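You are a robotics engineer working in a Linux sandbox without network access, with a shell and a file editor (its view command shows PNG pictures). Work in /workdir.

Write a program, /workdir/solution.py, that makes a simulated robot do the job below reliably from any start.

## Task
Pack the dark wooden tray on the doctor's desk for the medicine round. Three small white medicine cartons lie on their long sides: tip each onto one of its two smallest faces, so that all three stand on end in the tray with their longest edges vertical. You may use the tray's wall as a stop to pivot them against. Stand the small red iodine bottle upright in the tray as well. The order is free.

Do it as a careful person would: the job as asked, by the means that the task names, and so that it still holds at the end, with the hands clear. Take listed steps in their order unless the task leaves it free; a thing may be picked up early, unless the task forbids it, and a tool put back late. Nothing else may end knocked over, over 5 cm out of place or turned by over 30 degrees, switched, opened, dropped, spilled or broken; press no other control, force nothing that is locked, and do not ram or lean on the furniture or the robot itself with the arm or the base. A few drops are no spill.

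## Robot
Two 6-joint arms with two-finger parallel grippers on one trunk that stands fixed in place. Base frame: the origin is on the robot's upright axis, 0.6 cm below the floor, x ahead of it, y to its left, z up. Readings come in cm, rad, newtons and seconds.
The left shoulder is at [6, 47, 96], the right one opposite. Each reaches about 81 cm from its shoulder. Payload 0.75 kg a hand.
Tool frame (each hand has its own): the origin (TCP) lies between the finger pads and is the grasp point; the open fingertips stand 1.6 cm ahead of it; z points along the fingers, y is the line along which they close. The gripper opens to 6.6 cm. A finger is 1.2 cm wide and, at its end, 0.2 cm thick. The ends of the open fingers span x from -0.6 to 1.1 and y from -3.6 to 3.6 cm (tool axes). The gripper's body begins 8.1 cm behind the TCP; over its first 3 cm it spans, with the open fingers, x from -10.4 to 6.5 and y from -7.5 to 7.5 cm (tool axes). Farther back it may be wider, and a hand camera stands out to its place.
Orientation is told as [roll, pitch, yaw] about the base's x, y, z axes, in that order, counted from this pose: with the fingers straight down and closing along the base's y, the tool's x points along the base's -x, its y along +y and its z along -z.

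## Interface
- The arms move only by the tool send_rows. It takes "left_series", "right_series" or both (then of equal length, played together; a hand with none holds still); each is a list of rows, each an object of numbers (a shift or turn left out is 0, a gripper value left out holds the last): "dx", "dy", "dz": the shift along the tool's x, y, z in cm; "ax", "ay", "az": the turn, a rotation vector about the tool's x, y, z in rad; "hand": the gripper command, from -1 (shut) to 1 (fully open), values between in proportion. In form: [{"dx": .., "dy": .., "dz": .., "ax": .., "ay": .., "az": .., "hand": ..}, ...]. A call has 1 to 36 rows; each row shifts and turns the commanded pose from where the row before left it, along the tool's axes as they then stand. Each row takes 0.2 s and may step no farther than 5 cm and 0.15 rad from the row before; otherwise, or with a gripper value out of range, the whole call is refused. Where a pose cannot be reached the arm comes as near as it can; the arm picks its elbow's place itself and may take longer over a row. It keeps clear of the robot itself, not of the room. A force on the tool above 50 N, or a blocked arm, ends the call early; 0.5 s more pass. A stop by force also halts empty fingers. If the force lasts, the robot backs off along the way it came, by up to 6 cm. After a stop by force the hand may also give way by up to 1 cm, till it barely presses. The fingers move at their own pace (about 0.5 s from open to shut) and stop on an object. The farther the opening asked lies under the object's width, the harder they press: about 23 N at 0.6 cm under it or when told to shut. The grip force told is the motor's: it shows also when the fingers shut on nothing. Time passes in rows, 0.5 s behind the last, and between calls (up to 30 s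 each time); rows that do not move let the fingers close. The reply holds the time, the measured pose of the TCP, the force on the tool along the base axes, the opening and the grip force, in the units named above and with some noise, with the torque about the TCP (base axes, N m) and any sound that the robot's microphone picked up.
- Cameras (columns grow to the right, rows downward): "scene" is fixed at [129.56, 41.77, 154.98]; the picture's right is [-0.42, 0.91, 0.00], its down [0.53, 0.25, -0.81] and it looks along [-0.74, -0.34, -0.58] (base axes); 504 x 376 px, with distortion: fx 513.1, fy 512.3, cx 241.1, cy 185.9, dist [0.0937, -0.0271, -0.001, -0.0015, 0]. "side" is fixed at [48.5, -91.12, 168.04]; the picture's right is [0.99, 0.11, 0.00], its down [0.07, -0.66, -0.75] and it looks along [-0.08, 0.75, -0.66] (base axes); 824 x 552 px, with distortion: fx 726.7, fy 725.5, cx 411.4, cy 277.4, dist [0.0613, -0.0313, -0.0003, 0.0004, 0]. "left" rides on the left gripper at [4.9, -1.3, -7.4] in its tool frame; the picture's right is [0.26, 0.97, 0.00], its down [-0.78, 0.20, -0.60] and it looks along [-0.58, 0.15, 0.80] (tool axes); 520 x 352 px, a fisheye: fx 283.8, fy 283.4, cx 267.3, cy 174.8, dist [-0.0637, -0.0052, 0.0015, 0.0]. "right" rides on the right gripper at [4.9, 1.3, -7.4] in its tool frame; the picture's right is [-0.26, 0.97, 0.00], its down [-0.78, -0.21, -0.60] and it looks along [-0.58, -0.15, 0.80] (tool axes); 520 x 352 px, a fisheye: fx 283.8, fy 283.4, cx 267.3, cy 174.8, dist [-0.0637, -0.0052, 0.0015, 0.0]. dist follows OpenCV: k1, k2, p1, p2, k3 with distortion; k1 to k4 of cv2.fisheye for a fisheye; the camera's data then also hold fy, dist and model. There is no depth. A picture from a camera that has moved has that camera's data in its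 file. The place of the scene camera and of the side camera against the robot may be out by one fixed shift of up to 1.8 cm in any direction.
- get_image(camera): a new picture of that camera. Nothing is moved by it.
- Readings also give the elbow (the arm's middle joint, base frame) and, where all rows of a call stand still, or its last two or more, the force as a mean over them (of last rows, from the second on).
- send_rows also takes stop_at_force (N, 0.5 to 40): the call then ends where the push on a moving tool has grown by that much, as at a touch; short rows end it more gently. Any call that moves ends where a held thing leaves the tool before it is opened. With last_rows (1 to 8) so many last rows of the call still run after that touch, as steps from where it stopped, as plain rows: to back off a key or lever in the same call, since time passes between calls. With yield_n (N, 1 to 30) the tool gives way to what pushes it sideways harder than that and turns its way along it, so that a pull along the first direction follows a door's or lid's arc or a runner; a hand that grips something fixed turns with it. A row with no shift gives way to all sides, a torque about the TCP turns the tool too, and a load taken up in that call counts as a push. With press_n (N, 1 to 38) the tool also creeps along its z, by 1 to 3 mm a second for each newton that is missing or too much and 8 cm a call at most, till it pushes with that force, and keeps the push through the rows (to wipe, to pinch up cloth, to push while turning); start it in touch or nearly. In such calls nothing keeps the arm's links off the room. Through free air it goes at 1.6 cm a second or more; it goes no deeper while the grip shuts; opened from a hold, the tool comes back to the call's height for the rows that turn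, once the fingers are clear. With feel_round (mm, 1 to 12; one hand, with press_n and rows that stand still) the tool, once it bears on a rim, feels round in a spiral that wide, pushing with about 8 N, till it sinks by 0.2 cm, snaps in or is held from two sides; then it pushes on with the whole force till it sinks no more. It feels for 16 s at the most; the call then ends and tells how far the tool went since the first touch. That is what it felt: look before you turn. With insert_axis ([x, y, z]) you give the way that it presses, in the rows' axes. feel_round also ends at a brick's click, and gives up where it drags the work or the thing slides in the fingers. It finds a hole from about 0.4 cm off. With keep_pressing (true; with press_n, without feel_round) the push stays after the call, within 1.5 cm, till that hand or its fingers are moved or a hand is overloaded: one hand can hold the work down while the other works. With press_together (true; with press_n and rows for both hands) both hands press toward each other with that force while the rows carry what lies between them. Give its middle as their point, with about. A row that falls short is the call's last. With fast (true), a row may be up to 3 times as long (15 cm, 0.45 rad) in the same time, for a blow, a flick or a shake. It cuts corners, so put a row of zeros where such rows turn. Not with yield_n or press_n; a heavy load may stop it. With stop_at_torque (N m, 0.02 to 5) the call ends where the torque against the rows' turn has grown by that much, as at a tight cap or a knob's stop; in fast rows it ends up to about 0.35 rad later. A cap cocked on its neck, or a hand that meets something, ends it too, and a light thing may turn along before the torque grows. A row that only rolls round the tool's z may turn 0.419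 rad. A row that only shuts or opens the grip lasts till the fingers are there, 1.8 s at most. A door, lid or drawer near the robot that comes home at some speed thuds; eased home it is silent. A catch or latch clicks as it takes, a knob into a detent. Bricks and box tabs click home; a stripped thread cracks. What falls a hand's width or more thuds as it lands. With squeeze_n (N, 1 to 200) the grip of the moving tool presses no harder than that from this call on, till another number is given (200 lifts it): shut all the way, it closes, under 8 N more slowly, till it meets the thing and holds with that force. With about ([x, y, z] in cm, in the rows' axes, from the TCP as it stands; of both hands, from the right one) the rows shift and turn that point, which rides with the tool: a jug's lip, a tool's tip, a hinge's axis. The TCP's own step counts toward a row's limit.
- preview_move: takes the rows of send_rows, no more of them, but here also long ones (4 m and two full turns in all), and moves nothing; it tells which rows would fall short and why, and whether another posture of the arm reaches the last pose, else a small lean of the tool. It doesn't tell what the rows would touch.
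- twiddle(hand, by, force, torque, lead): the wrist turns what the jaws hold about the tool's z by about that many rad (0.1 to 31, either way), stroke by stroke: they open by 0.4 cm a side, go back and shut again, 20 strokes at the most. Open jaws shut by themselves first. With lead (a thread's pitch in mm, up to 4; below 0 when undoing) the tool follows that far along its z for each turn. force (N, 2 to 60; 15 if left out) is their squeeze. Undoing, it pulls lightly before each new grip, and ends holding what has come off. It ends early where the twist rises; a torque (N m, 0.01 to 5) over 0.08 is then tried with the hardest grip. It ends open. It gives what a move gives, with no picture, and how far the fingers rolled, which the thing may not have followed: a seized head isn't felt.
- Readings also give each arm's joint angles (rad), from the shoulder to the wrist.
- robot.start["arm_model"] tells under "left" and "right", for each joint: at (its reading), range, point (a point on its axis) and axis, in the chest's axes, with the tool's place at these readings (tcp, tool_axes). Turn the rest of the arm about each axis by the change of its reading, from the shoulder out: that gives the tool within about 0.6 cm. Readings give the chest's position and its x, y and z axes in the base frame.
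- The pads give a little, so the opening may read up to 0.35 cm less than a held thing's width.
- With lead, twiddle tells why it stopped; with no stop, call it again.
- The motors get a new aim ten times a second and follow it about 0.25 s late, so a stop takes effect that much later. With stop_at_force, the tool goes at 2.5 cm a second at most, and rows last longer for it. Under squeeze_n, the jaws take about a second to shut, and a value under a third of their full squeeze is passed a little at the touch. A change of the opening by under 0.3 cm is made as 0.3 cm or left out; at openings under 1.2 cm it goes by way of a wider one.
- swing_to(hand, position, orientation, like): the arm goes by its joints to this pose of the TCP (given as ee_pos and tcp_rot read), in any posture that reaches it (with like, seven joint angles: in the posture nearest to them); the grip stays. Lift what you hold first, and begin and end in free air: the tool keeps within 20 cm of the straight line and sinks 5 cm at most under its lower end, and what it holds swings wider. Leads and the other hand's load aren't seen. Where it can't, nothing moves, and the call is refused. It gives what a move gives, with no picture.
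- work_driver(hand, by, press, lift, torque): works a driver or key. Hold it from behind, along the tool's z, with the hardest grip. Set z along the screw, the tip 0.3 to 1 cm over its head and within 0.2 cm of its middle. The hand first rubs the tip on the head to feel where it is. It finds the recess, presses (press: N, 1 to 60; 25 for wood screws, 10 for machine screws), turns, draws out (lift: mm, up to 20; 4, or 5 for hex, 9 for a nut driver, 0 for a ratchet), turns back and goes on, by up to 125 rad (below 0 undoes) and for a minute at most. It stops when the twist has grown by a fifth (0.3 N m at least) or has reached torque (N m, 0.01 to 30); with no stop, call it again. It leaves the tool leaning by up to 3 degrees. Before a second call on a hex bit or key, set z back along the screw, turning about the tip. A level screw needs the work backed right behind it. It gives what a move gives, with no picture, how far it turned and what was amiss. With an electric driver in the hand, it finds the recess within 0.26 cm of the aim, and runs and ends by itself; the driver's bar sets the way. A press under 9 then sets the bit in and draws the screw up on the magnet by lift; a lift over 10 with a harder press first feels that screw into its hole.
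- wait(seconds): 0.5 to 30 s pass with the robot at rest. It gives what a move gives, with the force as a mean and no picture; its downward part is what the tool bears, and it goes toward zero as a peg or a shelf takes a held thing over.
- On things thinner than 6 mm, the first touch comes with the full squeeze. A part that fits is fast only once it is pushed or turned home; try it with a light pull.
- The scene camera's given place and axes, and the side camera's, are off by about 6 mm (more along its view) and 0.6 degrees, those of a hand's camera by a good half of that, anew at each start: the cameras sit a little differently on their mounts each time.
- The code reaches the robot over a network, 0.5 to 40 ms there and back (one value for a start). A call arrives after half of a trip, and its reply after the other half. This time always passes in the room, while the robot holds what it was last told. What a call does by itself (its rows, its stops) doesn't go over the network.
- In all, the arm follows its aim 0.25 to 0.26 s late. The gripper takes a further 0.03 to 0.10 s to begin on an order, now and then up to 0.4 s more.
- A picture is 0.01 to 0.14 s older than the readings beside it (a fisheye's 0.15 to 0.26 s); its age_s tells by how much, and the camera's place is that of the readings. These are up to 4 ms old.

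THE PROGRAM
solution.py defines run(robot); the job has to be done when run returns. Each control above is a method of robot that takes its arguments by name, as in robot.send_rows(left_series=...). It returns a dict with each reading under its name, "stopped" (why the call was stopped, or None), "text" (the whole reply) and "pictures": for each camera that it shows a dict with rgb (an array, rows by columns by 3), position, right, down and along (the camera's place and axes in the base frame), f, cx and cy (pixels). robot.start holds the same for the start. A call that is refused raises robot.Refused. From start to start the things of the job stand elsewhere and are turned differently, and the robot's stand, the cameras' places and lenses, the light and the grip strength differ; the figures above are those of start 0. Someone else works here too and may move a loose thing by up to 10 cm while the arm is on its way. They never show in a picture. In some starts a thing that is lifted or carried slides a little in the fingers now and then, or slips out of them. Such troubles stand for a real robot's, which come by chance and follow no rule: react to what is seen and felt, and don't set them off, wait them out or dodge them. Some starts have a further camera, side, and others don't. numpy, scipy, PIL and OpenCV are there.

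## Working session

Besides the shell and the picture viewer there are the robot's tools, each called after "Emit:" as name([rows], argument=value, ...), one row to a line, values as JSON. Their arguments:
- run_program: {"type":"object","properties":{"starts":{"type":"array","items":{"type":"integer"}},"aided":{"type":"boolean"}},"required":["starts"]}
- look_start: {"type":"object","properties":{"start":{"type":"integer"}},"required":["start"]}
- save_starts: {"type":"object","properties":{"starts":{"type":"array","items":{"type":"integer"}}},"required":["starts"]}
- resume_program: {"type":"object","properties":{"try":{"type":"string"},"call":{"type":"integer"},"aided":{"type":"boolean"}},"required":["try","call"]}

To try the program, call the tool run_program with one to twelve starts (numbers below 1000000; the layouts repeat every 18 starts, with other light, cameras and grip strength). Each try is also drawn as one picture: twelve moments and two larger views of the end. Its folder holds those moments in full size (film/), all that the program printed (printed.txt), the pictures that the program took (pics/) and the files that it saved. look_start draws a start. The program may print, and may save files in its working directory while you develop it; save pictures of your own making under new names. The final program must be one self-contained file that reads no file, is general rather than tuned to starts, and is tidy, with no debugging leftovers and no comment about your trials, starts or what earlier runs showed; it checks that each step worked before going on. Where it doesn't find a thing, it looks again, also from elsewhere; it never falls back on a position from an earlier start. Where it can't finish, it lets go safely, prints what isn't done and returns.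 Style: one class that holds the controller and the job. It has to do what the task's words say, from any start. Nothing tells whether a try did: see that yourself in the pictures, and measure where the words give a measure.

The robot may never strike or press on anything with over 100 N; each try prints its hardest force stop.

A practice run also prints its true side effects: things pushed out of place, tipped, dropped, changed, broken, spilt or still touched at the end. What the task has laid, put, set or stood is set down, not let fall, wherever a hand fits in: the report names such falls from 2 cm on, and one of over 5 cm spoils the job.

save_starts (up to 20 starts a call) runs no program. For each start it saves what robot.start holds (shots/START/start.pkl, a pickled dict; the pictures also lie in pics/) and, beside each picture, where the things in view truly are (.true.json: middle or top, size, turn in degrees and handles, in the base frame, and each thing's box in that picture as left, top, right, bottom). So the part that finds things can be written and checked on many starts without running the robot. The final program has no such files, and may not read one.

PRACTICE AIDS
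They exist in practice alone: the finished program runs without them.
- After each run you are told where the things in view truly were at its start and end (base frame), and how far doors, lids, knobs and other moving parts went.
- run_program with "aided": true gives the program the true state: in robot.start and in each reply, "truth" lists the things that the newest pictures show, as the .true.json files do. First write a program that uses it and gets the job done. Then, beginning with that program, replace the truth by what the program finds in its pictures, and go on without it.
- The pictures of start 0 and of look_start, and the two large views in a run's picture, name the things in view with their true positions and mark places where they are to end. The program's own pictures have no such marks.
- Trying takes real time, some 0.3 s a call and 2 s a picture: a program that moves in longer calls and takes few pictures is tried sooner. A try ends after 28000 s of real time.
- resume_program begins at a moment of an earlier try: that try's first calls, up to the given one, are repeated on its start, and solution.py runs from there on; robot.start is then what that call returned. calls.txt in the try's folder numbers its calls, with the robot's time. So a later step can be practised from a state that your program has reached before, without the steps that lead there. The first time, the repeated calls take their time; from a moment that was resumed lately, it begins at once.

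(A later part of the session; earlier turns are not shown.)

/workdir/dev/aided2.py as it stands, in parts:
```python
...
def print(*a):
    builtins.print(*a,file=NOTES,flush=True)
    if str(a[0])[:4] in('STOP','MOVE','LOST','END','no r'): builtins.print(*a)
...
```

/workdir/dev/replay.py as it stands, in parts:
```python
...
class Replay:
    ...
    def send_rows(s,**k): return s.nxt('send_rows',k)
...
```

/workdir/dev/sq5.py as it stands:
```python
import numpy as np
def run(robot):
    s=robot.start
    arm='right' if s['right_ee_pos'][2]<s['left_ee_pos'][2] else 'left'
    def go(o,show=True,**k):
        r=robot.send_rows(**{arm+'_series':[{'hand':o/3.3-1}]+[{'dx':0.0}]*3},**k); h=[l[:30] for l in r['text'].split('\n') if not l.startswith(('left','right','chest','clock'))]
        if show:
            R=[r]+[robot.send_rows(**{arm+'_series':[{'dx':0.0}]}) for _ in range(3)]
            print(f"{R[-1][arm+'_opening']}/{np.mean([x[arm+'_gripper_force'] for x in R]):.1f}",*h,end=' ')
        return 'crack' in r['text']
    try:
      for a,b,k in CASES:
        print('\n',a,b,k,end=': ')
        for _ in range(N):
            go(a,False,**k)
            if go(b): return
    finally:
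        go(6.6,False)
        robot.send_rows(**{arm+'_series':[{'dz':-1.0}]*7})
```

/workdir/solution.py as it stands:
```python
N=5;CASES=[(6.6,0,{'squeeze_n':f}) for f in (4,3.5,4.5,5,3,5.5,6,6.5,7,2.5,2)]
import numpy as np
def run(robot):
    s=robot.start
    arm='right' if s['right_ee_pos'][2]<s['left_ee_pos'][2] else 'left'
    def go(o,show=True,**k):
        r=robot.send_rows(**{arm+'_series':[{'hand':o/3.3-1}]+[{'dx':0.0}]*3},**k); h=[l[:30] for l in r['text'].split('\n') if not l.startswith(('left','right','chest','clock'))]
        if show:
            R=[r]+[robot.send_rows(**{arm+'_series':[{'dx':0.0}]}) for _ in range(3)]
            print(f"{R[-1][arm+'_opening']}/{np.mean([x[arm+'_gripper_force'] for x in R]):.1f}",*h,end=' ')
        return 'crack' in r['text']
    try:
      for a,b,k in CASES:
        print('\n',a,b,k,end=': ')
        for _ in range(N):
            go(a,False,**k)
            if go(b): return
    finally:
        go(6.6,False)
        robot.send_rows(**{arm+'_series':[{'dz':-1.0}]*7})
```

Emit:
resume_program(try="022_start89", call=32)

```text
start 89: the program ran to its end; ended at 481 s after 277 calls; force stops 0; side effects: none; picture: runs/035_start89/film.png
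truly, at the start (base frame, cm): medicine box middle [37.0, -20.2, 77.2], turned 131.0 degrees; wooden tray middle [56.4, 0.2, 77.9], turned -93.0 degrees; medicine box middle [35.5, -8.2, 77.2], turned 168.0 degrees; medicine box middle [36.1, 7.3, 77.2], turned 109.0 degrees; iodine bottle middle [33.2, 22.6, 79.0], turned 18.0 degrees; wooden tray top [56.4, 0.2, 76.1], turned -93.0 degrees; mouse mat middle [57.8, 0.7, 74.9], turned -163.0 degrees; desk upper drawer middle [47.9, 9.6, 60.0], slid to 0.0 (shut 0.0, open 33.0); keyboard three key middle [72.6, 13.6, 76.4], slid to -0.0 (shut 0.0, open 0.2); keyboard six key middle [72.4, 11.6, 76.5], slid to -0.0 (shut 0.0, open 0.2); keyboard nine key middle [72.2, 9.5, 76.6], slid to -0.0 (shut 0.0, open 0.2); keyboard two key middle [74.7, 13.5, 76.4], slid to -0.0 (shut 0.0, open 0.2); keyboard five key middle [74.5, 11.4, 76.5], slid to -0.0 (shut 0.0, open 0.2); keyboard eight key middle [74.3, 9.3, 76.6], slid to -0.0 (shut 0.0, open 0.2); pen middle [75.2, 21.3, 75.2], turned 177.0 degrees
truly, at the end (base frame, cm): medicine box middle [37.0, -20.2, 77.2], turned 131.0 degrees; wooden tray middle [56.4, 0.2, 77.9], turned -93.0 degrees; medicine box middle [35.1, -8.0, 77.2], turned 169.0 degrees; medicine box middle [36.1, 7.3, 77.2], turned 109.0 degrees; iodine bottle middle [33.2, 22.6, 79.0], turned 18.0 degrees; wooden tray top [56.4, 0.2, 76.1], turned -93.0 degrees; mouse mat middle [57.8, 0.7, 74.9], turned -163.0 degrees; desk upper drawer middle [47.9, 9.6, 60.0], slid to 0.0 (shut 0.0, open 33.0); keyboard nine key middle [72.2, 9.5, 76.6], slid to -0.0 (shut 0.0, open 0.2); keyboard six key middle [72.4, 11.6, 76.5], slid to -0.0 (shut 0.0, open 0.2); keyboard eight key middle [74.3,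 9.3, 76.6], slid to -0.0 (shut 0.0, open 0.2); keyboard three key middle [72.6, 13.6, 76.4], slid to -0.0 (shut 0.0, open 0.2); keyboard five key middle [74.5, 11.4, 76.5], slid to -0.0 (shut 0.0, open 0.2); keyboard seven key middle [76.4, 9.1, 76.6], slid to -0.0 (shut 0.0, open 0.2); keyboard two key middle [74.7, 13.5, 76.4], slid to -0.0 (shut 0.0, open 0.2); keyboard four key middle [76.6, 11.2, 76.5], slid to -0.0 (shut 0.0, open 0.2)
truly, parts that move: desk upper drawer slides from 0 (shut) to 330 (open) mm: 0 at the start, 0 to 0 on the way, 0 at the end; keyboard three key slides from 0 (shut) to 2 (open) mm: -0 at the start, -0 to -0 on the way, -0 at the end; keyboard six key slides from 0 (shut) to 2 (open) mm: -0 at the start, -0 to -0 on the way, -0 at the end; keyboard nine key slides from 0 (shut) to 2 (open) mm: -0 at the start, -0 to -0 on the way, -0 at the end; keyboard two key slides from 0 (shut) to 2 (open) mm: -0 at the start, -0 to -0 on the way, -0 at the end; keyboard five key slides from 0 (shut) to 2 (open) mm: -0 at the start, -0 to -0 on the way, -0 at the end; keyboard eight key slides from 0 (shut) to 2 (open) mm: -0 at the start, -0 to -0 on the way, -0 at the end; desk lower drawer slides from 0 (shut) to 330 (open) mm: 0 at the start, 0 to 0 on the way, 0 at the end

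 6.6 0 {'squeeze_n': 4}: 2.96/5.2 2.96/4.7 2.96/4.5 2.96/4.9 2.96/4.6 
 6.6 0 {'squeeze_n': 3.5}: 2.96/4.8 2.96/4.3 2.96/4.7 2.96/4.6 2.96/4.3 
 6.6 0 {'squeeze_n': 4.5}: 2.96/5.9 2.96/3.7 2.96/5.6 2.96/5.4 2.96/6.2 
 6.6 0 {'squeeze_n': 5}: 2.96/5.6 2.96/5.7 2.96/5.2 2.96/5.5 2.96/5.2 
 6.6 0 {'squeeze_n': 3}: 2.96/2.6 2.96/3.0 2.98/2.4 2.98/2.1 2.96/2.5 
 6.6 0 {'squeeze_n': 5.5}: 2.96/5.6 2.96/4.9 2.96/5.7 2.96/5.7 2.96/5.8 
 6.6 0 {'squeeze_n': 6}: 2.96/3.7 2.96/5.6 2.96/5.0 2.96/5.6 2.96/5.5 
 6.6 0 {'squeeze_n': 6.5}: 2.96/5.6 2.96/4.7 2.96/5.5 2.96/5.3 2.96/5.6 
 6.6 0 {'squeeze_n': 7}: 2.96/6.3 2.94/6.2 2.94/6.4 2.94/6.4 2.96/6.2 
 6.6 0 {'squeeze_n': 2.5}: 2.96/2.7 2.98/2.4 2.96/2.7 2.98/2.1 2.96/2.5 
 6.6 0 {'squeeze_n': 2}: 2.98/2.6 2.96/2.8 2.98/2.8 2.98/2.2 2.98/2.9
```

```bash
cd /workdir/dev; sed -i 's/for _ in range(3)\]/for _ in range(1)]/' sq5.py; (echo "N=20;CASES=[(6.6,o,{'squeeze_n':4}) for o in (2.8,2.7,2.6)]"; cat sq5.py) > ../solution.py
```

```text
(no output)
```

Emit:
resume_program(try="022_start90", call=63)

```text
start 90: the program ran to its end; ended at 361 s after 125 calls; force stops 0; side effects: sample box broken; picture: runs/036_start90/film.png
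truly, at the start (base frame, cm): medicine box middle [41.1, -18.9, 77.1], turned 51.0 degrees; wooden tray middle [59.0, 1.8, 77.8], turned -87.0 degrees; medicine box middle [38.2, -5.0, 77.1], turned 57.0 degrees; medicine box middle [41.1, 5.0, 77.1], turned 63.0 degrees; iodine bottle middle [36.0, 12.6, 78.8], turned -72.0 degrees; wooden tray top [59.0, 1.8, 75.9], turned -87.0 degrees; mouse mat middle [60.3, 2.5, 74.7], turned -157.0 degrees
truly, at the end (base frame, cm): medicine box middle [41.1, -18.9, 77.1], turned 51.0 degrees; wooden tray middle [59.0, 1.8, 77.8], turned -87.0 degrees; medicine box middle [38.2, -5.0, 77.1], turned 57.0 degrees; medicine box middle [41.1, 4.9, 77.1], turned 64.0 degrees; iodine bottle middle [36.0, 12.6, 78.8], turned -72.0 degrees; wooden tray top [59.0, 1.8, 75.9], turned -87.0 degrees; mouse mat middle [60.3, 2.5, 74.7], turned -157.0 degrees; desk upper drawer middle [49.6, 10.3, 59.9], slid to 0.0 (shut 0.0, open 33.0); keyboard nine key middle [73.7, 12.7, 76.4], slid to -0.0 (shut 0.0, open 0.2); keyboard six key middle [73.7, 14.8, 76.3], slid to -0.0 (shut 0.0, open 0.2); keyboard three key middle [73.6, 16.9, 76.2], slid to -0.0 (shut 0.0, open 0.2); keyboard eight key middle [75.8, 12.8, 76.4], slid to -0.0 (shut 0.0, open 0.2); keyboard five key middle [75.8, 14.9, 76.3], slid to -0.0 (shut 0.0, open 0.2); keyboard two key middle [75.7, 17.0, 76.2], slid to -0.0 (shut 0.0, open 0.2); keyboard seven key middle [77.9, 12.8, 76.4], slid to -0.0 (shut 0.0, open 0.2); keyboard four key middle [77.9, 14.9, 76.3], slid to -0.0 (shut 0.0, open 0.2)
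truly, parts that move: desk upper drawer slides from 0 (shut) to 330 (open) mm: 0 at the start, 0 to 0 on the way, 0 at the end; keyboard nine key slides from 0 (shut) to 2 (open) mm: -0 at the start, -0 to -0 on the way, -0 at the end; keyboard six key slides from 0 (shut) to 2 (open) mm: -0 at the start, -0 to -0 on the way, -0 at the end; keyboard three key slides from 0 (shut) to 2 (open) mm: -0 at the start, -0 to -0 on the way, -0 at the end; keyboard eight key slides from 0 (shut) to 2 (open) mm: -0 at the start, -0 to -0 on the way, -0 at the end; keyboard five key slides from 0 (shut) to 2 (open) mm: -0 at the start, -0 to -0 on the way, -0 at the end; keyboard two key slides from 0 (shut) to 2 (open) mm: -0 at the start, -0 to -0 on the way, -0 at the end; keyboard seven key slides from 0 (shut) to 2 (open) mm: -0 at the start, -0 to -0 on the way, -0 at the end

 6.6 2.8 {'squeeze_n': 4}: 2.84/3.8 2.8/3.8 2.8/4.0 2.8/3.8 2.8/3.5 2.84/2.1 2.8/3.7 2.8/3.9 2.8/3.7 2.8/3.7 2.8/4.1 2.8/3.8 2.8/3.3 2.8/3.1 2.84/2.5 2.84/2.4 2.8/4.2 2.8/3.2 2.8/3.2 2.84/2.4 
 6.6 2.7 {'squeeze_n': 4}: 2.8/3.9 2.8/3.4 2.84/2.3 2.8/3.7 2.8/3.5 2.8/3.3 2.8/4.1 2.8/3.7 2.84/2.8 2.8/3.8 2.8/4.0 2.8/4.2 2.72/1.4 2.64/4.8 2.72/1.0 2.72/0.8 2.72/0.7 2.72/1.2 2.64/4.8 2.72/0.6 
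 6.6 2.6 {'squeeze_n': 4}: 2.64/0.0 heard: crack stopped in row 4 (left hand):
```

Emit:
resume_program(try="022_start84", call=58)

```text
start 84: the program ran to its end; ended at 374 s after 128 calls; force stops 0; side effects: sample box broken; picture: runs/037_start84/film.png
truly, at the start (base frame, cm): medicine box middle [32.4, -12.3, 77.2], turned 64.0 degrees; wooden tray middle [49.8, -2.0, 77.9], turned -91.0 degrees; medicine box middle [27.9, -1.4, 77.2], turned -162.0 degrees; medicine box middle [28.2, 7.1, 77.2], turned 108.0 degrees; iodine bottle middle [29.6, 18.1, 79.0], turned -51.0 degrees; wooden tray top [49.8, -2.0, 76.0], turned -91.0 degrees; mouse mat middle [51.1, -1.4, 74.9], turned -161.0 degrees; keyboard three key middle [65.4, 12.1, 76.4], slid to -0.0 (shut 0.0, open 0.2); keyboard six key middle [65.3, 10.0, 76.5], slid to -0.0 (shut 0.0, open 0.2); keyboard nine key middle [65.2, 7.9, 76.6], slid to -0.0 (shut 0.0, open 0.2); keyboard two key middle [67.5, 12.0, 76.4], slid to -0.0 (shut 0.0, open 0.2); keyboard five key middle [67.4, 9.9, 76.5], slid to -0.0 (shut 0.0, open 0.2); keyboard eight key middle [67.3, 7.8, 76.6], slid to -0.0 (shut 0.0, open 0.2); pen middle [67.6, 19.9, 75.2], turned 179.0 degrees; keyboard zero key middle [69.6, 14.0, 76.3], slid to -0.0 (shut 0.0, open 0.2); keyboard one key middle [69.6, 11.9, 76.4], slid to -0.0 (shut 0.0, open 0.2)
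truly, at the end (base frame, cm): medicine box middle [26.2, -17.2, 77.2], turned 62.0 degrees; wooden tray middle [49.8, -2.0, 77.9], turned -91.0 degrees; medicine box middle [27.9, -1.4, 77.2], turned -162.0 degrees; medicine box middle [27.6, 7.8, 77.2], turned 109.0 degrees; iodine bottle middle [29.6, 18.1, 79.0], turned -51.0 degrees; wooden tray top [49.8, -2.0, 76.0], turned -91.0 degrees; mouse mat middle [51.1, -1.4, 74.9], turned -161.0 degrees; desk upper drawer middle [40.9, 7.1, 60.0], slid to 0.0 (shut 0.0, open 33.0); keyboard nine key middle [65.2, 7.9, 76.6], slid to -0.0 (shut 0.0, open 0.2); keyboard six key middle [65.3, 10.0, 76.5], slid to -0.0 (shut 0.0, open 0.2); keyboard three key middle [65.4, 12.1, 76.4], slid to -0.0 (shut 0.0, open 0.2); keyboard eight key middle [67.3, 7.8, 76.6], slid to -0.0 (shut 0.0, open 0.2); keyboard five key middle [67.4, 9.9, 76.5], slid to -0.0 (shut 0.0, open 0.2); keyboard two key middle [67.5, 12.0, 76.4], slid to -0.0 (shut 0.0, open 0.2); keyboard seven key middle [69.4, 7.7, 76.6], slid to -0.0 (shut 0.0, open 0.2); keyboard four key middle [69.5, 9.8, 76.5], slid to -0.0 (shut 0.0, open 0.2)
truly, parts that move: keyboard three key slides from 0 (shut) to 2 (open) mm: -0 at the start, -0 to -0 on the way, -0 at the end; keyboard six key slides from 0 (shut) to 2 (open) mm: -0 at the start, -0 to -0 on the way, -0 at the end; keyboard nine key slides from 0 (shut) to 2 (open) mm: -0 at the start, -0 to -0 on the way, -0 at the end; keyboard two key slides from 0 (shut) to 2 (open) mm: -0 at the start, -0 to -0 on the way, -0 at the end; keyboard five key slides from 0 (shut) to 2 (open) mm: -0 at the start, -0 to -0 on the way, -0 at the end; keyboard eight key slides from 0 (shut) to 2 (open) mm: -0 at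 the start, -0 to -0 on the way, -0 at the end; keyboard zero key slides from 0 (shut) to 2 (open) mm: -0 at the start, -0 to -0 on the way, -0 at the end; keyboard one key slides from 0 (shut) to 2 (open) mm: -0 at the start, -0 to -0 on the way, -0 at the end

 6.6 2.8 {'squeeze_n': 4}: 2.81/3.7 stopped in row 4 (right hand): 2.81/3.3 stopped in row 4 (right hand): 2.83/1.9 2.81/3.5 stopped in row 4 (right hand): 2.79/3.5 stopped in row 4 (right hand): 2.83/2.2 2.83/2.5 2.81/3.6 stopped in row 4 (right hand): 2.83/1.9 2.79/3.5 stopped in row 4 (right hand): 2.81/3.2 stopped in row 4 (right hand): 2.81/3.5 stopped in row 4 (right hand): 2.79/3.2 stopped in row 4 (right hand): 2.81/3.5 stopped in row 4 (right hand): 2.81/3.5 stopped in row 4 (right hand): 2.79/3.8 stopped in row 4 (right hand): 2.79/2.9 stopped in row 4 (right hand): 2.83/2.3 2.79/3.1 stopped in row 4 (right hand): 2.79/3.7 
 6.6 2.7 {'squeeze_n': 4}: 2.79/3.6 2.7/1.0 stopped in row 4 (right hand): 2.66/1.9 2.87/0.0 2.87/0.1 2.7/1.1 2.72/0.9 2.72/0.7 2.72/0.4 2.72/0.5 2.75/0.0 2.87/0.1 2.87/0.1 2.74/0.2 2.72/0.3 2.75/0.0 2.7/0.6 2.72/0.6 2.75/0.1 2.87/0.1 
 6.6 2.6 {'squeeze_n': 4}: 2.64/2.7 2.6/0.1 heard: crack
```

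```bash
cd /workdir/dev; cat > sq6.py <<'E'
import numpy as np
def run(robot):
    s=robot.start
    arm='right' if s['right_ee_pos'][2]<s['left_ee_pos'][2] else 'left'
    oth='left' if arm=='right' else 'right'
    def go(o,**k):
        rows=[{'hand':o/3.3-1}]+[{'dx':0.0}]*3
        r=robot.send_rows(**{arm+'_series':rows,oth+'_series':rows},**k)
        return f"{r[oth+'_opening']:.2f}|{r[arm+'_gripper_force']:.0f}"+'S'*bool(r['stopped'])+'C'*('crack' in r['text'])
    for f in (200,8,6,4):
        for a in (3.05,3.2,3.4,4.3):
            print(f,a,*[(go(4.5,squeeze_n=200),go(a),go(2.72,squeeze_n=f))[2] for _ in range(8)])
    go(6.6)
    robot.send_rows(**{arm+'_series':[{'dz':-1.0}]*7})
E
cp sq6.py ../solution.py
```

```text
(no output)
```

Emit:
resume_program(try="022_start89", call=32)

```text
start 89: the program ran to its end; ended at 664 s after 386 calls; force stops 0; side effects: none; picture: runs/038_start89/film.png
truly, at the start (base frame, cm): medicine box middle [37.0, -20.2, 77.2], turned 131.0 degrees; wooden tray middle [56.4, 0.2, 77.9], turned -93.0 degrees; medicine box middle [35.5, -8.2, 77.2], turned 168.0 degrees; medicine box middle [36.1, 7.3, 77.2], turned 109.0 degrees; iodine bottle middle [33.2, 22.6, 79.0], turned 18.0 degrees; wooden tray top [56.4, 0.2, 76.1], turned -93.0 degrees; mouse mat middle [57.8, 0.7, 74.9], turned -163.0 degrees; desk upper drawer middle [47.9, 9.6, 60.0], slid to 0.0 (shut 0.0, open 33.0); keyboard three key middle [72.6, 13.6, 76.4], slid to -0.0 (shut 0.0, open 0.2); keyboard six key middle [72.4, 11.6, 76.5], slid to -0.0 (shut 0.0, open 0.2); keyboard nine key middle [72.2, 9.5, 76.6], slid to -0.0 (shut 0.0, open 0.2); keyboard two key middle [74.7, 13.5, 76.4], slid to -0.0 (shut 0.0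, open 0.2); keyboard five key middle [74.5, 11.4, 76.5], slid to -0.0 (shut 0.0, open 0.2); keyboard eight key middle [74.3, 9.3, 76.6], slid to -0.0 (shut 0.0, open 0.2); pen middle [75.2, 21.3, 75.2], turned 177.0 degrees
truly, at the end (base frame, cm): medicine box middle [37.0, -20.2, 77.2], turned 131.0 degrees; wooden tray middle [56.4, 0.2, 77.9], turned -93.0 degrees; medicine box middle [35.5, -7.9, 77.2], turned 169.0 degrees; medicine box middle [36.1, 7.3, 77.2], turned 109.0 degrees; iodine bottle middle [33.2, 22.6, 79.0], turned 18.0 degrees; wooden tray top [56.4, 0.2, 76.1], turned -93.0 degrees; mouse mat middle [57.8, 0.7, 74.9], turned -163.0 degrees; desk upper drawer middle [47.9, 9.6, 60.0], slid to 0.0 (shut 0.0, open 33.0); keyboard nine key middle [72.2, 9.5, 76.6], slid to -0.0 (shut 0.0, open 0.2); keyboard six key middle [72.4, 11.6, 76.5], slid to -0.0 (shut 0.0, open 0.2); keyboard eight key middle [74.3, 9.3, 76.6], slid to -0.0 (shut 0.0, open 0.2); keyboard three key middle [72.6, 13.6, 76.4], slid to -0.0 (shut 0.0, open 0.2); keyboard five key middle [74.5, 11.4, 76.5], slid to -0.0 (shut 0.0, open 0.2); keyboard seven key middle [76.4, 9.1, 76.6], slid to -0.0 (shut 0.0, open 0.2); keyboard two key middle [74.7, 13.5, 76.4], slid to -0.0 (shut 0.0, open 0.2); keyboard four key middle [76.6, 11.2, 76.5], slid to -0.0 (shut 0.0, open 0.2)
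truly, parts that move: desk upper drawer slides from 0 (shut) to 330 (open) mm: 0 at the start, 0 to 0 on the way, 0 at the end; keyboard three key slides from 0 (shut) to 2 (open) mm: -0 at the start, -0 to -0 on the way, -0 at the end; keyboard six key slides from 0 (shut) to 2 (open) mm: -0 at the start, -0 to -0 on the way, -0 at the end; keyboard nine key slides from 0 (shut) to 2 (open) mm: -0 at the start, -0 to -0 on the way, -0 at the end; keyboard two key slides from 0 (shut) to 2 (open) mm: -0 at the start, -0 to -0 on the way, -0 at the end; keyboard five key slides from 0 (shut) to 2 (open) mm: -0 at the start, -0 to -0 on the way, -0 at the end; keyboard eight key slides from 0 (shut) to 2 (open) mm: -0 at the start, -0 to -0 on the way, -0 at the end; desk lower drawer slides from 0 (shut) to 330 (open) mm: 0 at the start, 0 to 0 on the way, 0 at the end
200 3.05 2.70|7 2.70|6 2.70|6 2.70|6 2.70|6 2.70|6 2.70|6 2.70|6
200 3.2 2.70|7 2.70|6 2.70|6 2.70|7 2.70|6 2.70|7 2.70|7 2.70|6
200 3.4 2.70|6 2.70|6 2.70|6 2.70|6 2.70|6 2.70|6 2.70|6 2.70|6
200 4.3 2.70|6 2.70|7 2.70|6 2.70|7 2.70|6 2.70|7 2.70|6 2.70|6
8 3.05 2.70|6 2.70|6 2.70|6 2.70|6 2.70|6 2.70|6 2.70|6 2.70|6
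8 3.2 2.70|6 2.90|6 2.90|6 2.90|6 2.90|6 2.90|7 2.72|6 2.72|6
8 3.4 2.72|6 2.72|6 2.72|6 2.72|6 2.72|7 2.72|6 2.72|6 2.72|7
8 4.3 2.72|6 2.72|6 2.72|6 2.72|6 2.72|6 2.72|6 2.72|6 2.72|6
6 3.05 2.72|5 2.72|4 2.72|4 2.72|5 2.72|4 2.72|4 2.72|4 2.72|5
6 3.2 2.62|6 2.62|5 2.62|5 2.72|6 2.62|6 2.62|6 2.62|5 2.62|6
6 3.4 2.82|4 2.82|4 2.84|5 2.78|4 2.78|3 2.78|4 2.78|5 2.78|6
6 4.3 2.68|5 2.68|6 2.68|6 2.68|5 2.72|6 2.72|5 2.72|6 2.80|4
4 3.05 2.60|4 2.60|4 2.60|4 2.60|5 2.60|4 2.72|4 2.60|4 2.60|4
4 3.2 2.80|5 2.80|3 2.80|4 2.80|4 2.60|2 2.80|4 2.60|4 2.80|3
4 3.4 2.72|5 2.80|4 2.80|6 2.72|5 2.84|4 2.84|6 2.84|6 2.84|4
4 4.3 2.74|2 2.84|5 2.84|6 2.72|4 2.72|6 2.64|5 2.72|4 2.72|2
```

```bash
cd /workdir/dev; cat > sq7.py <<'E'
import numpy as np
def run(robot):
    s=robot.start
    arm='right' if s['right_ee_pos'][2]<s['left_ee_pos'][2] else 'left'
    def go(o,**k):
        r=robot.send_rows(**{arm+'_series':[{'hand':o/3.3-1}]+[{'dx':0.0}]*3},**k)
        return f"{r[arm+'_opening']:.2f}|{r[arm+'_gripper_force']:.1f}"+'S'*bool(r['stopped'])+'C'*('crack' in r['text'])
    try:
        for f,o in CASES:
            print('\n',f,o,end=': ')
            for _ in range(N):
                go(4.5,squeeze_n=200); go(max(o+.33,3.05)); x=go(o,squeeze_n=f); print(x,end=' ')
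                if 'C' in x: return
    finally:
        go(6.6)
        robot.send_rows(**{arm+'_series':[{'dz':-1.0}]*7})
E
(echo "N=6;CASES=[(8,2.8),(200,2.8),(8,2.76),(200,2.76),(8,2.72),(200,2.72),(8,2.68),(8,2.64),(8,2.6),(8,2.55),(8,2.5)]"; cat sq7.py) > ../solution.py
```

```text
(no output)
```

Emit:
resume_program(try="022_start90", call=63)

```text
start 90: the program ran to its end; ended at 372 s after 170 calls; force stops 0; side effects: sample box broken; picture: runs/039_start90/film.png
truly, at the start (base frame, cm): medicine box middle [41.1, -18.9, 77.1], turned 51.0 degrees; wooden tray middle [59.0, 1.8, 77.8], turned -87.0 degrees; medicine box middle [38.2, -5.0, 77.1], turned 57.0 degrees; medicine box middle [41.1, 5.0, 77.1], turned 63.0 degrees; iodine bottle middle [36.0, 12.6, 78.8], turned -72.0 degrees; wooden tray top [59.0, 1.8, 75.9], turned -87.0 degrees; mouse mat middle [60.3, 2.5, 74.7], turned -157.0 degrees
truly, at the end (base frame, cm): medicine box middle [41.1, -18.9, 77.1], turned 51.0 degrees; wooden tray middle [59.0, 1.8, 77.8], turned -87.0 degrees; medicine box middle [38.2, -5.0, 77.1], turned 57.0 degrees; medicine box middle [41.2, 4.7, 77.1], turned 63.0 degrees; iodine bottle middle [36.0, 12.6, 78.8], turned -72.0 degrees; wooden tray top [59.0, 1.8, 75.9], turned -87.0 degrees; mouse mat middle [60.3, 2.5, 74.7], turned -157.0 degrees; desk upper drawer middle [49.6, 10.3, 59.9], slid to 0.0 (shut 0.0, open 33.0); keyboard nine key middle [73.7, 12.7, 76.4], slid to -0.0 (shut 0.0, open 0.2); keyboard six key middle [73.7, 14.8, 76.3], slid to -0.0 (shut 0.0, open 0.2); keyboard three key middle [73.6, 16.9, 76.2], slid to -0.0 (shut 0.0, open 0.2); keyboard eight key middle [75.8, 12.8, 76.4],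 slid to -0.0 (shut 0.0, open 0.2); keyboard five key middle [75.8, 14.9, 76.3], slid to -0.0 (shut 0.0, open 0.2); keyboard two key middle [75.7, 17.0, 76.2], slid to -0.0 (shut 0.0, open 0.2); keyboard seven key middle [77.9, 12.8, 76.4], slid to -0.0 (shut 0.0, open 0.2); keyboard four key middle [77.9, 14.9, 76.3], slid to -0.0 (shut 0.0, open 0.2)
truly, parts that move: desk upper drawer slides from 0 (shut) to 330 (open) mm: 0 at the start, 0 to 0 on the way, 0 at the end; keyboard nine key slides from 0 (shut) to 2 (open) mm: -0 at the start, -0 to -0 on the way, -0 at the end; keyboard six key slides from 0 (shut) to 2 (open) mm: -0 at the start, -0 to -0 on the way, -0 at the end; keyboard three key slides from 0 (shut) to 2 (open) mm: -0 at the start, -0 to -0 on the way, -0 at the end; keyboard eight key slides from 0 (shut) to 2 (open) mm: -0 at the start, -0 to -0 on the way, -0 at the end; keyboard five key slides from 0 (shut) to 2 (open) mm: -0 at the start, -0 to -0 on the way, -0 at the end; keyboard two key slides from 0 (shut) to 2 (open) mm: -0 at the start, -0 to -0 on the way, -0 at the end; keyboard seven key slides from 0 (shut) to 2 (open) mm: -0 at the start, -0 to -0 on the way, -0 at the end

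 8 2.8: 2.88|3.7 2.92|3.6 2.92|2.9 2.92|3.0 2.92|3.2 2.92|3.0 
 200 2.8: 2.92|3.2 2.92|3.1 2.92|2.6 2.80|0.9S 2.80|0.4 2.80|0.3 
 8 2.76: 2.68|5.0 2.80|0.9 2.80|0.4 2.64|5.0 2.80|0.8 2.80|0.3 
 200 2.76: 2.80|0.0 2.80|0.1 2.80|0.0 2.80|0.0 2.80|0.0 2.80|0.1 
 8 2.72: 2.80|0.1 2.80|0.1 2.64|5.0 2.76|0.2 2.76|0.7 2.64|4.6 
 200 2.72: 2.72|0.7 2.76|0.0 2.76|0.4 2.76|0.3 2.76|0.0 2.76|0.1 
 8 2.68: 2.76|0.1 2.68|1.7 2.72|0.9 2.60|5.7 2.80|0.0 2.80|0.1 
 8 2.64: 2.80|0.1 2.80|0.0 2.80|0.1 2.80|0.0 2.80|0.0 2.80|0.0 
 8 2.6: 2.64|2.9 2.72|0.1 2.72|0.0 2.72|0.1 2.72|0.1 2.72|0.0 
 8 2.55: 2.60|4.9 2.52|0.0SC
```

Emit:
resume_program(try="022_start84", call=58)

```text
start 84: the program ran to its end; ended at 184 s after 41 calls; force stops 0; side effects: sample box broken; picture: runs/040_start84/film.png
truly, at the start (base frame, cm): medicine box middle [32.4, -12.3, 77.2], turned 64.0 degrees; wooden tray middle [49.8, -2.0, 77.9], turned -91.0 degrees; medicine box middle [27.9, -1.4, 77.2], turned -162.0 degrees; medicine box middle [28.2, 7.1, 77.2], turned 108.0 degrees; iodine bottle middle [29.6, 18.1, 79.0], turned -51.0 degrees; wooden tray top [49.8, -2.0, 76.0], turned -91.0 degrees; mouse mat middle [51.1, -1.4, 74.9], turned -161.0 degrees; keyboard three key middle [65.4, 12.1, 76.4], slid to -0.0 (shut 0.0, open 0.2); keyboard six key middle [65.3, 10.0, 76.5], slid to -0.0 (shut 0.0, open 0.2); keyboard nine key middle [65.2, 7.9, 76.6], slid to -0.0 (shut 0.0, open 0.2); keyboard two key middle [67.5, 12.0, 76.4], slid to -0.0 (shut 0.0, open 0.2); keyboard five key middle [67.4, 9.9, 76.5], slid to -0.0 (shut 0.0, open 0.2); keyboard eight key middle [67.3, 7.8, 76.6], slid to -0.0 (shut 0.0, open 0.2); pen middle [67.6, 19.9, 75.2], turned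 179.0 degrees; keyboard zero key middle [69.6, 14.0, 76.3], slid to -0.0 (shut 0.0, open 0.2); keyboard one key middle [69.6, 11.9, 76.4], slid to -0.0 (shut 0.0, open 0.2)
truly, at the end (base frame, cm): medicine box middle [26.2, -17.2, 77.2], turned 62.0 degrees; wooden tray middle [49.8, -2.0, 77.9], turned -91.0 degrees; medicine box middle [27.9, -1.4, 77.2], turned -162.0 degrees; medicine box middle [27.7, 7.7, 77.2], turned 108.0 degrees; iodine bottle middle [29.6, 18.1, 79.0], turned -51.0 degrees; wooden tray top [49.8, -2.0, 76.0], turned -91.0 degrees; mouse mat middle [51.1, -1.4, 74.9], turned -161.0 degrees; desk upper drawer middle [40.9, 7.1, 60.0], slid to 0.0 (shut 0.0, open 33.0); keyboard nine key middle [65.2, 7.9, 76.6], slid to -0.0 (shut 0.0, open 0.2); keyboard six key middle [65.3, 10.0, 76.5], slid to -0.0 (shut 0.0, open 0.2); keyboard three key middle [65.4, 12.1, 76.4], slid to -0.0 (shut 0.0, open 0.2); keyboard eight key middle [67.3, 7.8, 76.6], slid to -0.0 (shut 0.0, open 0.2); keyboard five key middle [67.4, 9.9, 76.5], slid to -0.0 (shut 0.0, open 0.2); keyboard two key middle [67.5, 12.0, 76.4], slid to -0.0 (shut 0.0, open 0.2); keyboard seven key middle [69.4, 7.7, 76.6], slid to -0.0 (shut 0.0, open 0.2); keyboard four key middle [69.5, 9.8, 76.5], slid to -0.0 (shut 0.0, open 0.2)
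truly, parts that move: keyboard three key slides from 0 (shut) to 2 (open) mm: -0 at the start, -0 to -0 on the way, -0 at the end; keyboard six key slides from 0 (shut) to 2 (open) mm: -0 at the start, -0 to -0 on the way, -0 at the end; keyboard nine key slides from 0 (shut) to 2 (open) mm: -0 at the start, -0 to -0 on the way, -0 at the end; keyboard two key slides from 0 (shut) to 2 (open) mm: -0 at the start, -0 to -0 on the way, -0 at the end; keyboard five key slides from 0 (shut) to 2 (open) mm: -0 at the start, -0 to -0 on the way, -0 at the end; keyboard eight key slides from 0 (shut) to 2 (open) mm: -0 at the start, -0 to -0 on the way, -0 at the end; keyboard zero key slides from 0 (shut) to 2 (open) mm: -0 at the start, -0 to -0 on the way, -0 at the end; keyboard one key slides from 0 (shut) to 2 (open) mm: -0 at the start, -0 to -0 on the way, -0 at the end

 8 2.8: 2.91|2.9 2.91|2.7 2.89|2.6 2.89|3.3 2.89|3.0 2.89|3.2 
 200 2.8: 2.89|3.0 2.89|3.0 2.89|3.2 2.87|3.5 2.87|2.9 2.87|2.8 
 8 2.76: 2.75|0.0SC
```

```bash
cd /workdir/dev; sed -i 's/go(max(o+.33,3.05))/go(o+.33)/' sq7.py; (echo "N=6;CASES=[(6,2.85),(6,2.8),(6,2.76),(6,2.72),(6,2.68),(6,2.64),(6,2.6),(6,2.55),(6,2.5),(6,2.4)]"; cat sq7.py) > ../solution.py
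```

```text
(no output)
```

Emit:
resume_program(try="022_start90", call=63)

```text
start 90: the program ran to its end; ended at 188 s after 47 calls; force stops 0; side effects: sample box broken; picture: runs/041_start90/film.png
truly, at the start (base frame, cm): medicine box middle [41.1, -18.9, 77.1], turned 51.0 degrees; wooden tray middle [59.0, 1.8, 77.8], turned -87.0 degrees; medicine box middle [38.2, -5.0, 77.1], turned 57.0 degrees; medicine box middle [41.1, 5.0, 77.1], turned 63.0 degrees; iodine bottle middle [36.0, 12.6, 78.8], turned -72.0 degrees; wooden tray top [59.0, 1.8, 75.9], turned -87.0 degrees; mouse mat middle [60.3, 2.5, 74.7], turned -157.0 degrees
truly, at the end (base frame, cm): medicine box middle [41.1, -18.9, 77.1], turned 51.0 degrees; wooden tray middle [59.0, 1.8, 77.8], turned -87.0 degrees; medicine box middle [38.2, -5.0, 77.1], turned 57.0 degrees; medicine box middle [41.2, 4.7, 77.1], turned 63.0 degrees; iodine bottle middle [36.0, 12.6, 78.8], turned -72.0 degrees; wooden tray top [59.0, 1.8, 75.9], turned -87.0 degrees; mouse mat middle [60.3, 2.5, 74.7], turned -157.0 degrees; desk upper drawer middle [49.6, 10.3, 59.9], slid to 0.0 (shut 0.0, open 33.0); keyboard nine key middle [73.7, 12.7, 76.4], slid to -0.0 (shut 0.0, open 0.2); keyboard six key middle [73.7, 14.8, 76.3], slid to -0.0 (shut 0.0, open 0.2); keyboard three key middle [73.6, 16.9, 76.2], slid to -0.0 (shut 0.0, open 0.2); keyboard eight key middle [75.8, 12.8, 76.4], slid to -0.0 (shut 0.0, open 0.2); keyboard five key middle [75.8, 14.9, 76.3], slid to -0.0 (shut 0.0, open 0.2); keyboard two key middle [75.7, 17.0, 76.2], slid to -0.0 (shut 0.0, open 0.2); keyboard seven key middle [77.9, 12.8, 76.4], slid to -0.0 (shut 0.0, open 0.2); keyboard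 four key middle [77.9, 14.9, 76.3], slid to -0.0 (shut 0.0, open 0.2)
truly, parts that move: desk upper drawer slides from 0 (shut) to 330 (open) mm: 0 at the start, 0 to 0 on the way, 0 at the end; keyboard nine key slides from 0 (shut) to 2 (open) mm: -0 at the start, -0 to -0 on the way, -0 at the end; keyboard six key slides from 0 (shut) to 2 (open) mm: -0 at the start, -0 to -0 on the way, -0 at the end; keyboard three key slides from 0 (shut) to 2 (open) mm: -0 at the start, -0 to -0 on the way, -0 at the end; keyboard eight key slides from 0 (shut) to 2 (open) mm: -0 at the start, -0 to -0 on the way, -0 at the end; keyboard five key slides from 0 (shut) to 2 (open) mm: -0 at the start, -0 to -0 on the way, -0 at the end; keyboard two key slides from 0 (shut) to 2 (open) mm: -0 at the start, -0 to -0 on the way, -0 at the end; keyboard seven key slides from 0 (shut) to 2 (open) mm: -0 at the start, -0 to -0 on the way, -0 at the end

 6 2.85: 2.92|3.8 2.92|3.7 2.80|3.8S 2.76|4.1 2.80|1.6 2.84|0.7 
 6 2.8: 2.80|2.1 2.80|2.7 2.80|3.1 2.80|2.9 2.80|3.2 2.84|1.8 
 6 2.76: 2.80|2.4 2.80|2.7 2.76|0.1C
```

Emit:
resume_program(try="022_start84", call=58)

```text
start 84: the program ran to its end; ended at 142 s after 14 calls; force stops 0; side effects: sample box broken; picture: runs/042_start84/film.png
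truly, at the start (base frame, cm): medicine box middle [32.4, -12.3, 77.2], turned 64.0 degrees; wooden tray middle [49.8, -2.0, 77.9], turned -91.0 degrees; medicine box middle [27.9, -1.4, 77.2], turned -162.0 degrees; medicine box middle [28.2, 7.1, 77.2], turned 108.0 degrees; iodine bottle middle [29.6, 18.1, 79.0], turned -51.0 degrees; wooden tray top [49.8, -2.0, 76.0], turned -91.0 degrees; mouse mat middle [51.1, -1.4, 74.9], turned -161.0 degrees; keyboard three key middle [65.4, 12.1, 76.4], slid to -0.0 (shut 0.0, open 0.2); keyboard six key middle [65.3, 10.0, 76.5], slid to -0.0 (shut 0.0, open 0.2); keyboard nine key middle [65.2, 7.9, 76.6], slid to -0.0 (shut 0.0, open 0.2); keyboard two key middle [67.5, 12.0, 76.4], slid to -0.0 (shut 0.0, open 0.2); keyboard five key middle [67.4, 9.9, 76.5], slid to -0.0 (shut 0.0, open 0.2); keyboard eight key middle [67.3, 7.8, 76.6], slid to -0.0 (shut 0.0, open 0.2); pen middle [67.6, 19.9, 75.2], turned 179.0 degrees; keyboard zero key middle [69.6, 14.0, 76.3], slid to -0.0 (shut 0.0, open 0.2); keyboard one key middle [69.6, 11.9, 76.4], slid to -0.0 (shut 0.0, open 0.2)
truly, at the end (base frame, cm): medicine box middle [26.2, -17.2, 77.2], turned 62.0 degrees; wooden tray middle [49.8, -2.0, 77.9], turned -91.0 degrees; medicine box middle [27.9, -1.4, 77.2], turned -162.0 degrees; medicine box middle [28.0, 7.2, 77.2], turned 108.0 degrees; iodine bottle middle [29.6, 18.1, 79.0], turned -51.0 degrees; wooden tray top [49.8, -2.0, 76.0], turned -91.0 degrees; mouse mat middle [51.1, -1.4, 74.9], turned -161.0 degrees; desk upper drawer middle [40.9, 7.1, 60.0], slid to 0.0 (shut 0.0, open 33.0); keyboard nine key middle [65.2, 7.9, 76.6], slid to -0.0 (shut 0.0, open 0.2); keyboard six key middle [65.3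, 10.0, 76.5], slid to -0.0 (shut 0.0, open 0.2); keyboard three key middle [65.4, 12.1, 76.4], slid to -0.0 (shut 0.0, open 0.2); keyboard eight key middle [67.3, 7.8, 76.6], slid to -0.0 (shut 0.0, open 0.2); keyboard five key middle [67.4, 9.9, 76.5], slid to -0.0 (shut 0.0, open 0.2); keyboard two key middle [67.5, 12.0, 76.4], slid to -0.0 (shut 0.0, open 0.2); keyboard seven key middle [69.4, 7.7, 76.6], slid to -0.0 (shut 0.0, open 0.2); keyboard four key middle [69.5, 9.8, 76.5], slid to -0.0 (shut 0.0, open 0.2)
truly, parts that move: keyboard three key slides from 0 (shut) to 2 (open) mm: -0 at the start, -0 to -0 on the way, -0 at the end; keyboard six key slides from 0 (shut) to 2 (open) mm: -0 at the start, -0 to -0 on the way, -0 at the end; keyboard nine key slides from 0 (shut) to 2 (open) mm: -0 at the start, -0 to -0 on the way, -0 at the end; keyboard two key slides from 0 (shut) to 2 (open) mm: -0 at the start, -0 to -0 on the way, -0 at the end; keyboard five key slides from 0 (shut) to 2 (open) mm: -0 at the start, -0 to -0 on the way, -0 at the end; keyboard eight key slides from 0 (shut) to 2 (open) mm: -0 at the start, -0 to -0 on the way, -0 at the end; keyboard zero key slides from 0 (shut) to 2 (open) mm: -0 at the start, -0 to -0 on the way, -0 at the end; keyboard one key slides from 0 (shut) to 2 (open) mm: -0 at the start, -0 to -0 on the way, -0 at the end

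 6 2.85: 2.91|2.8 2.89|3.4 2.89|3.3 2.89|0.0C
```

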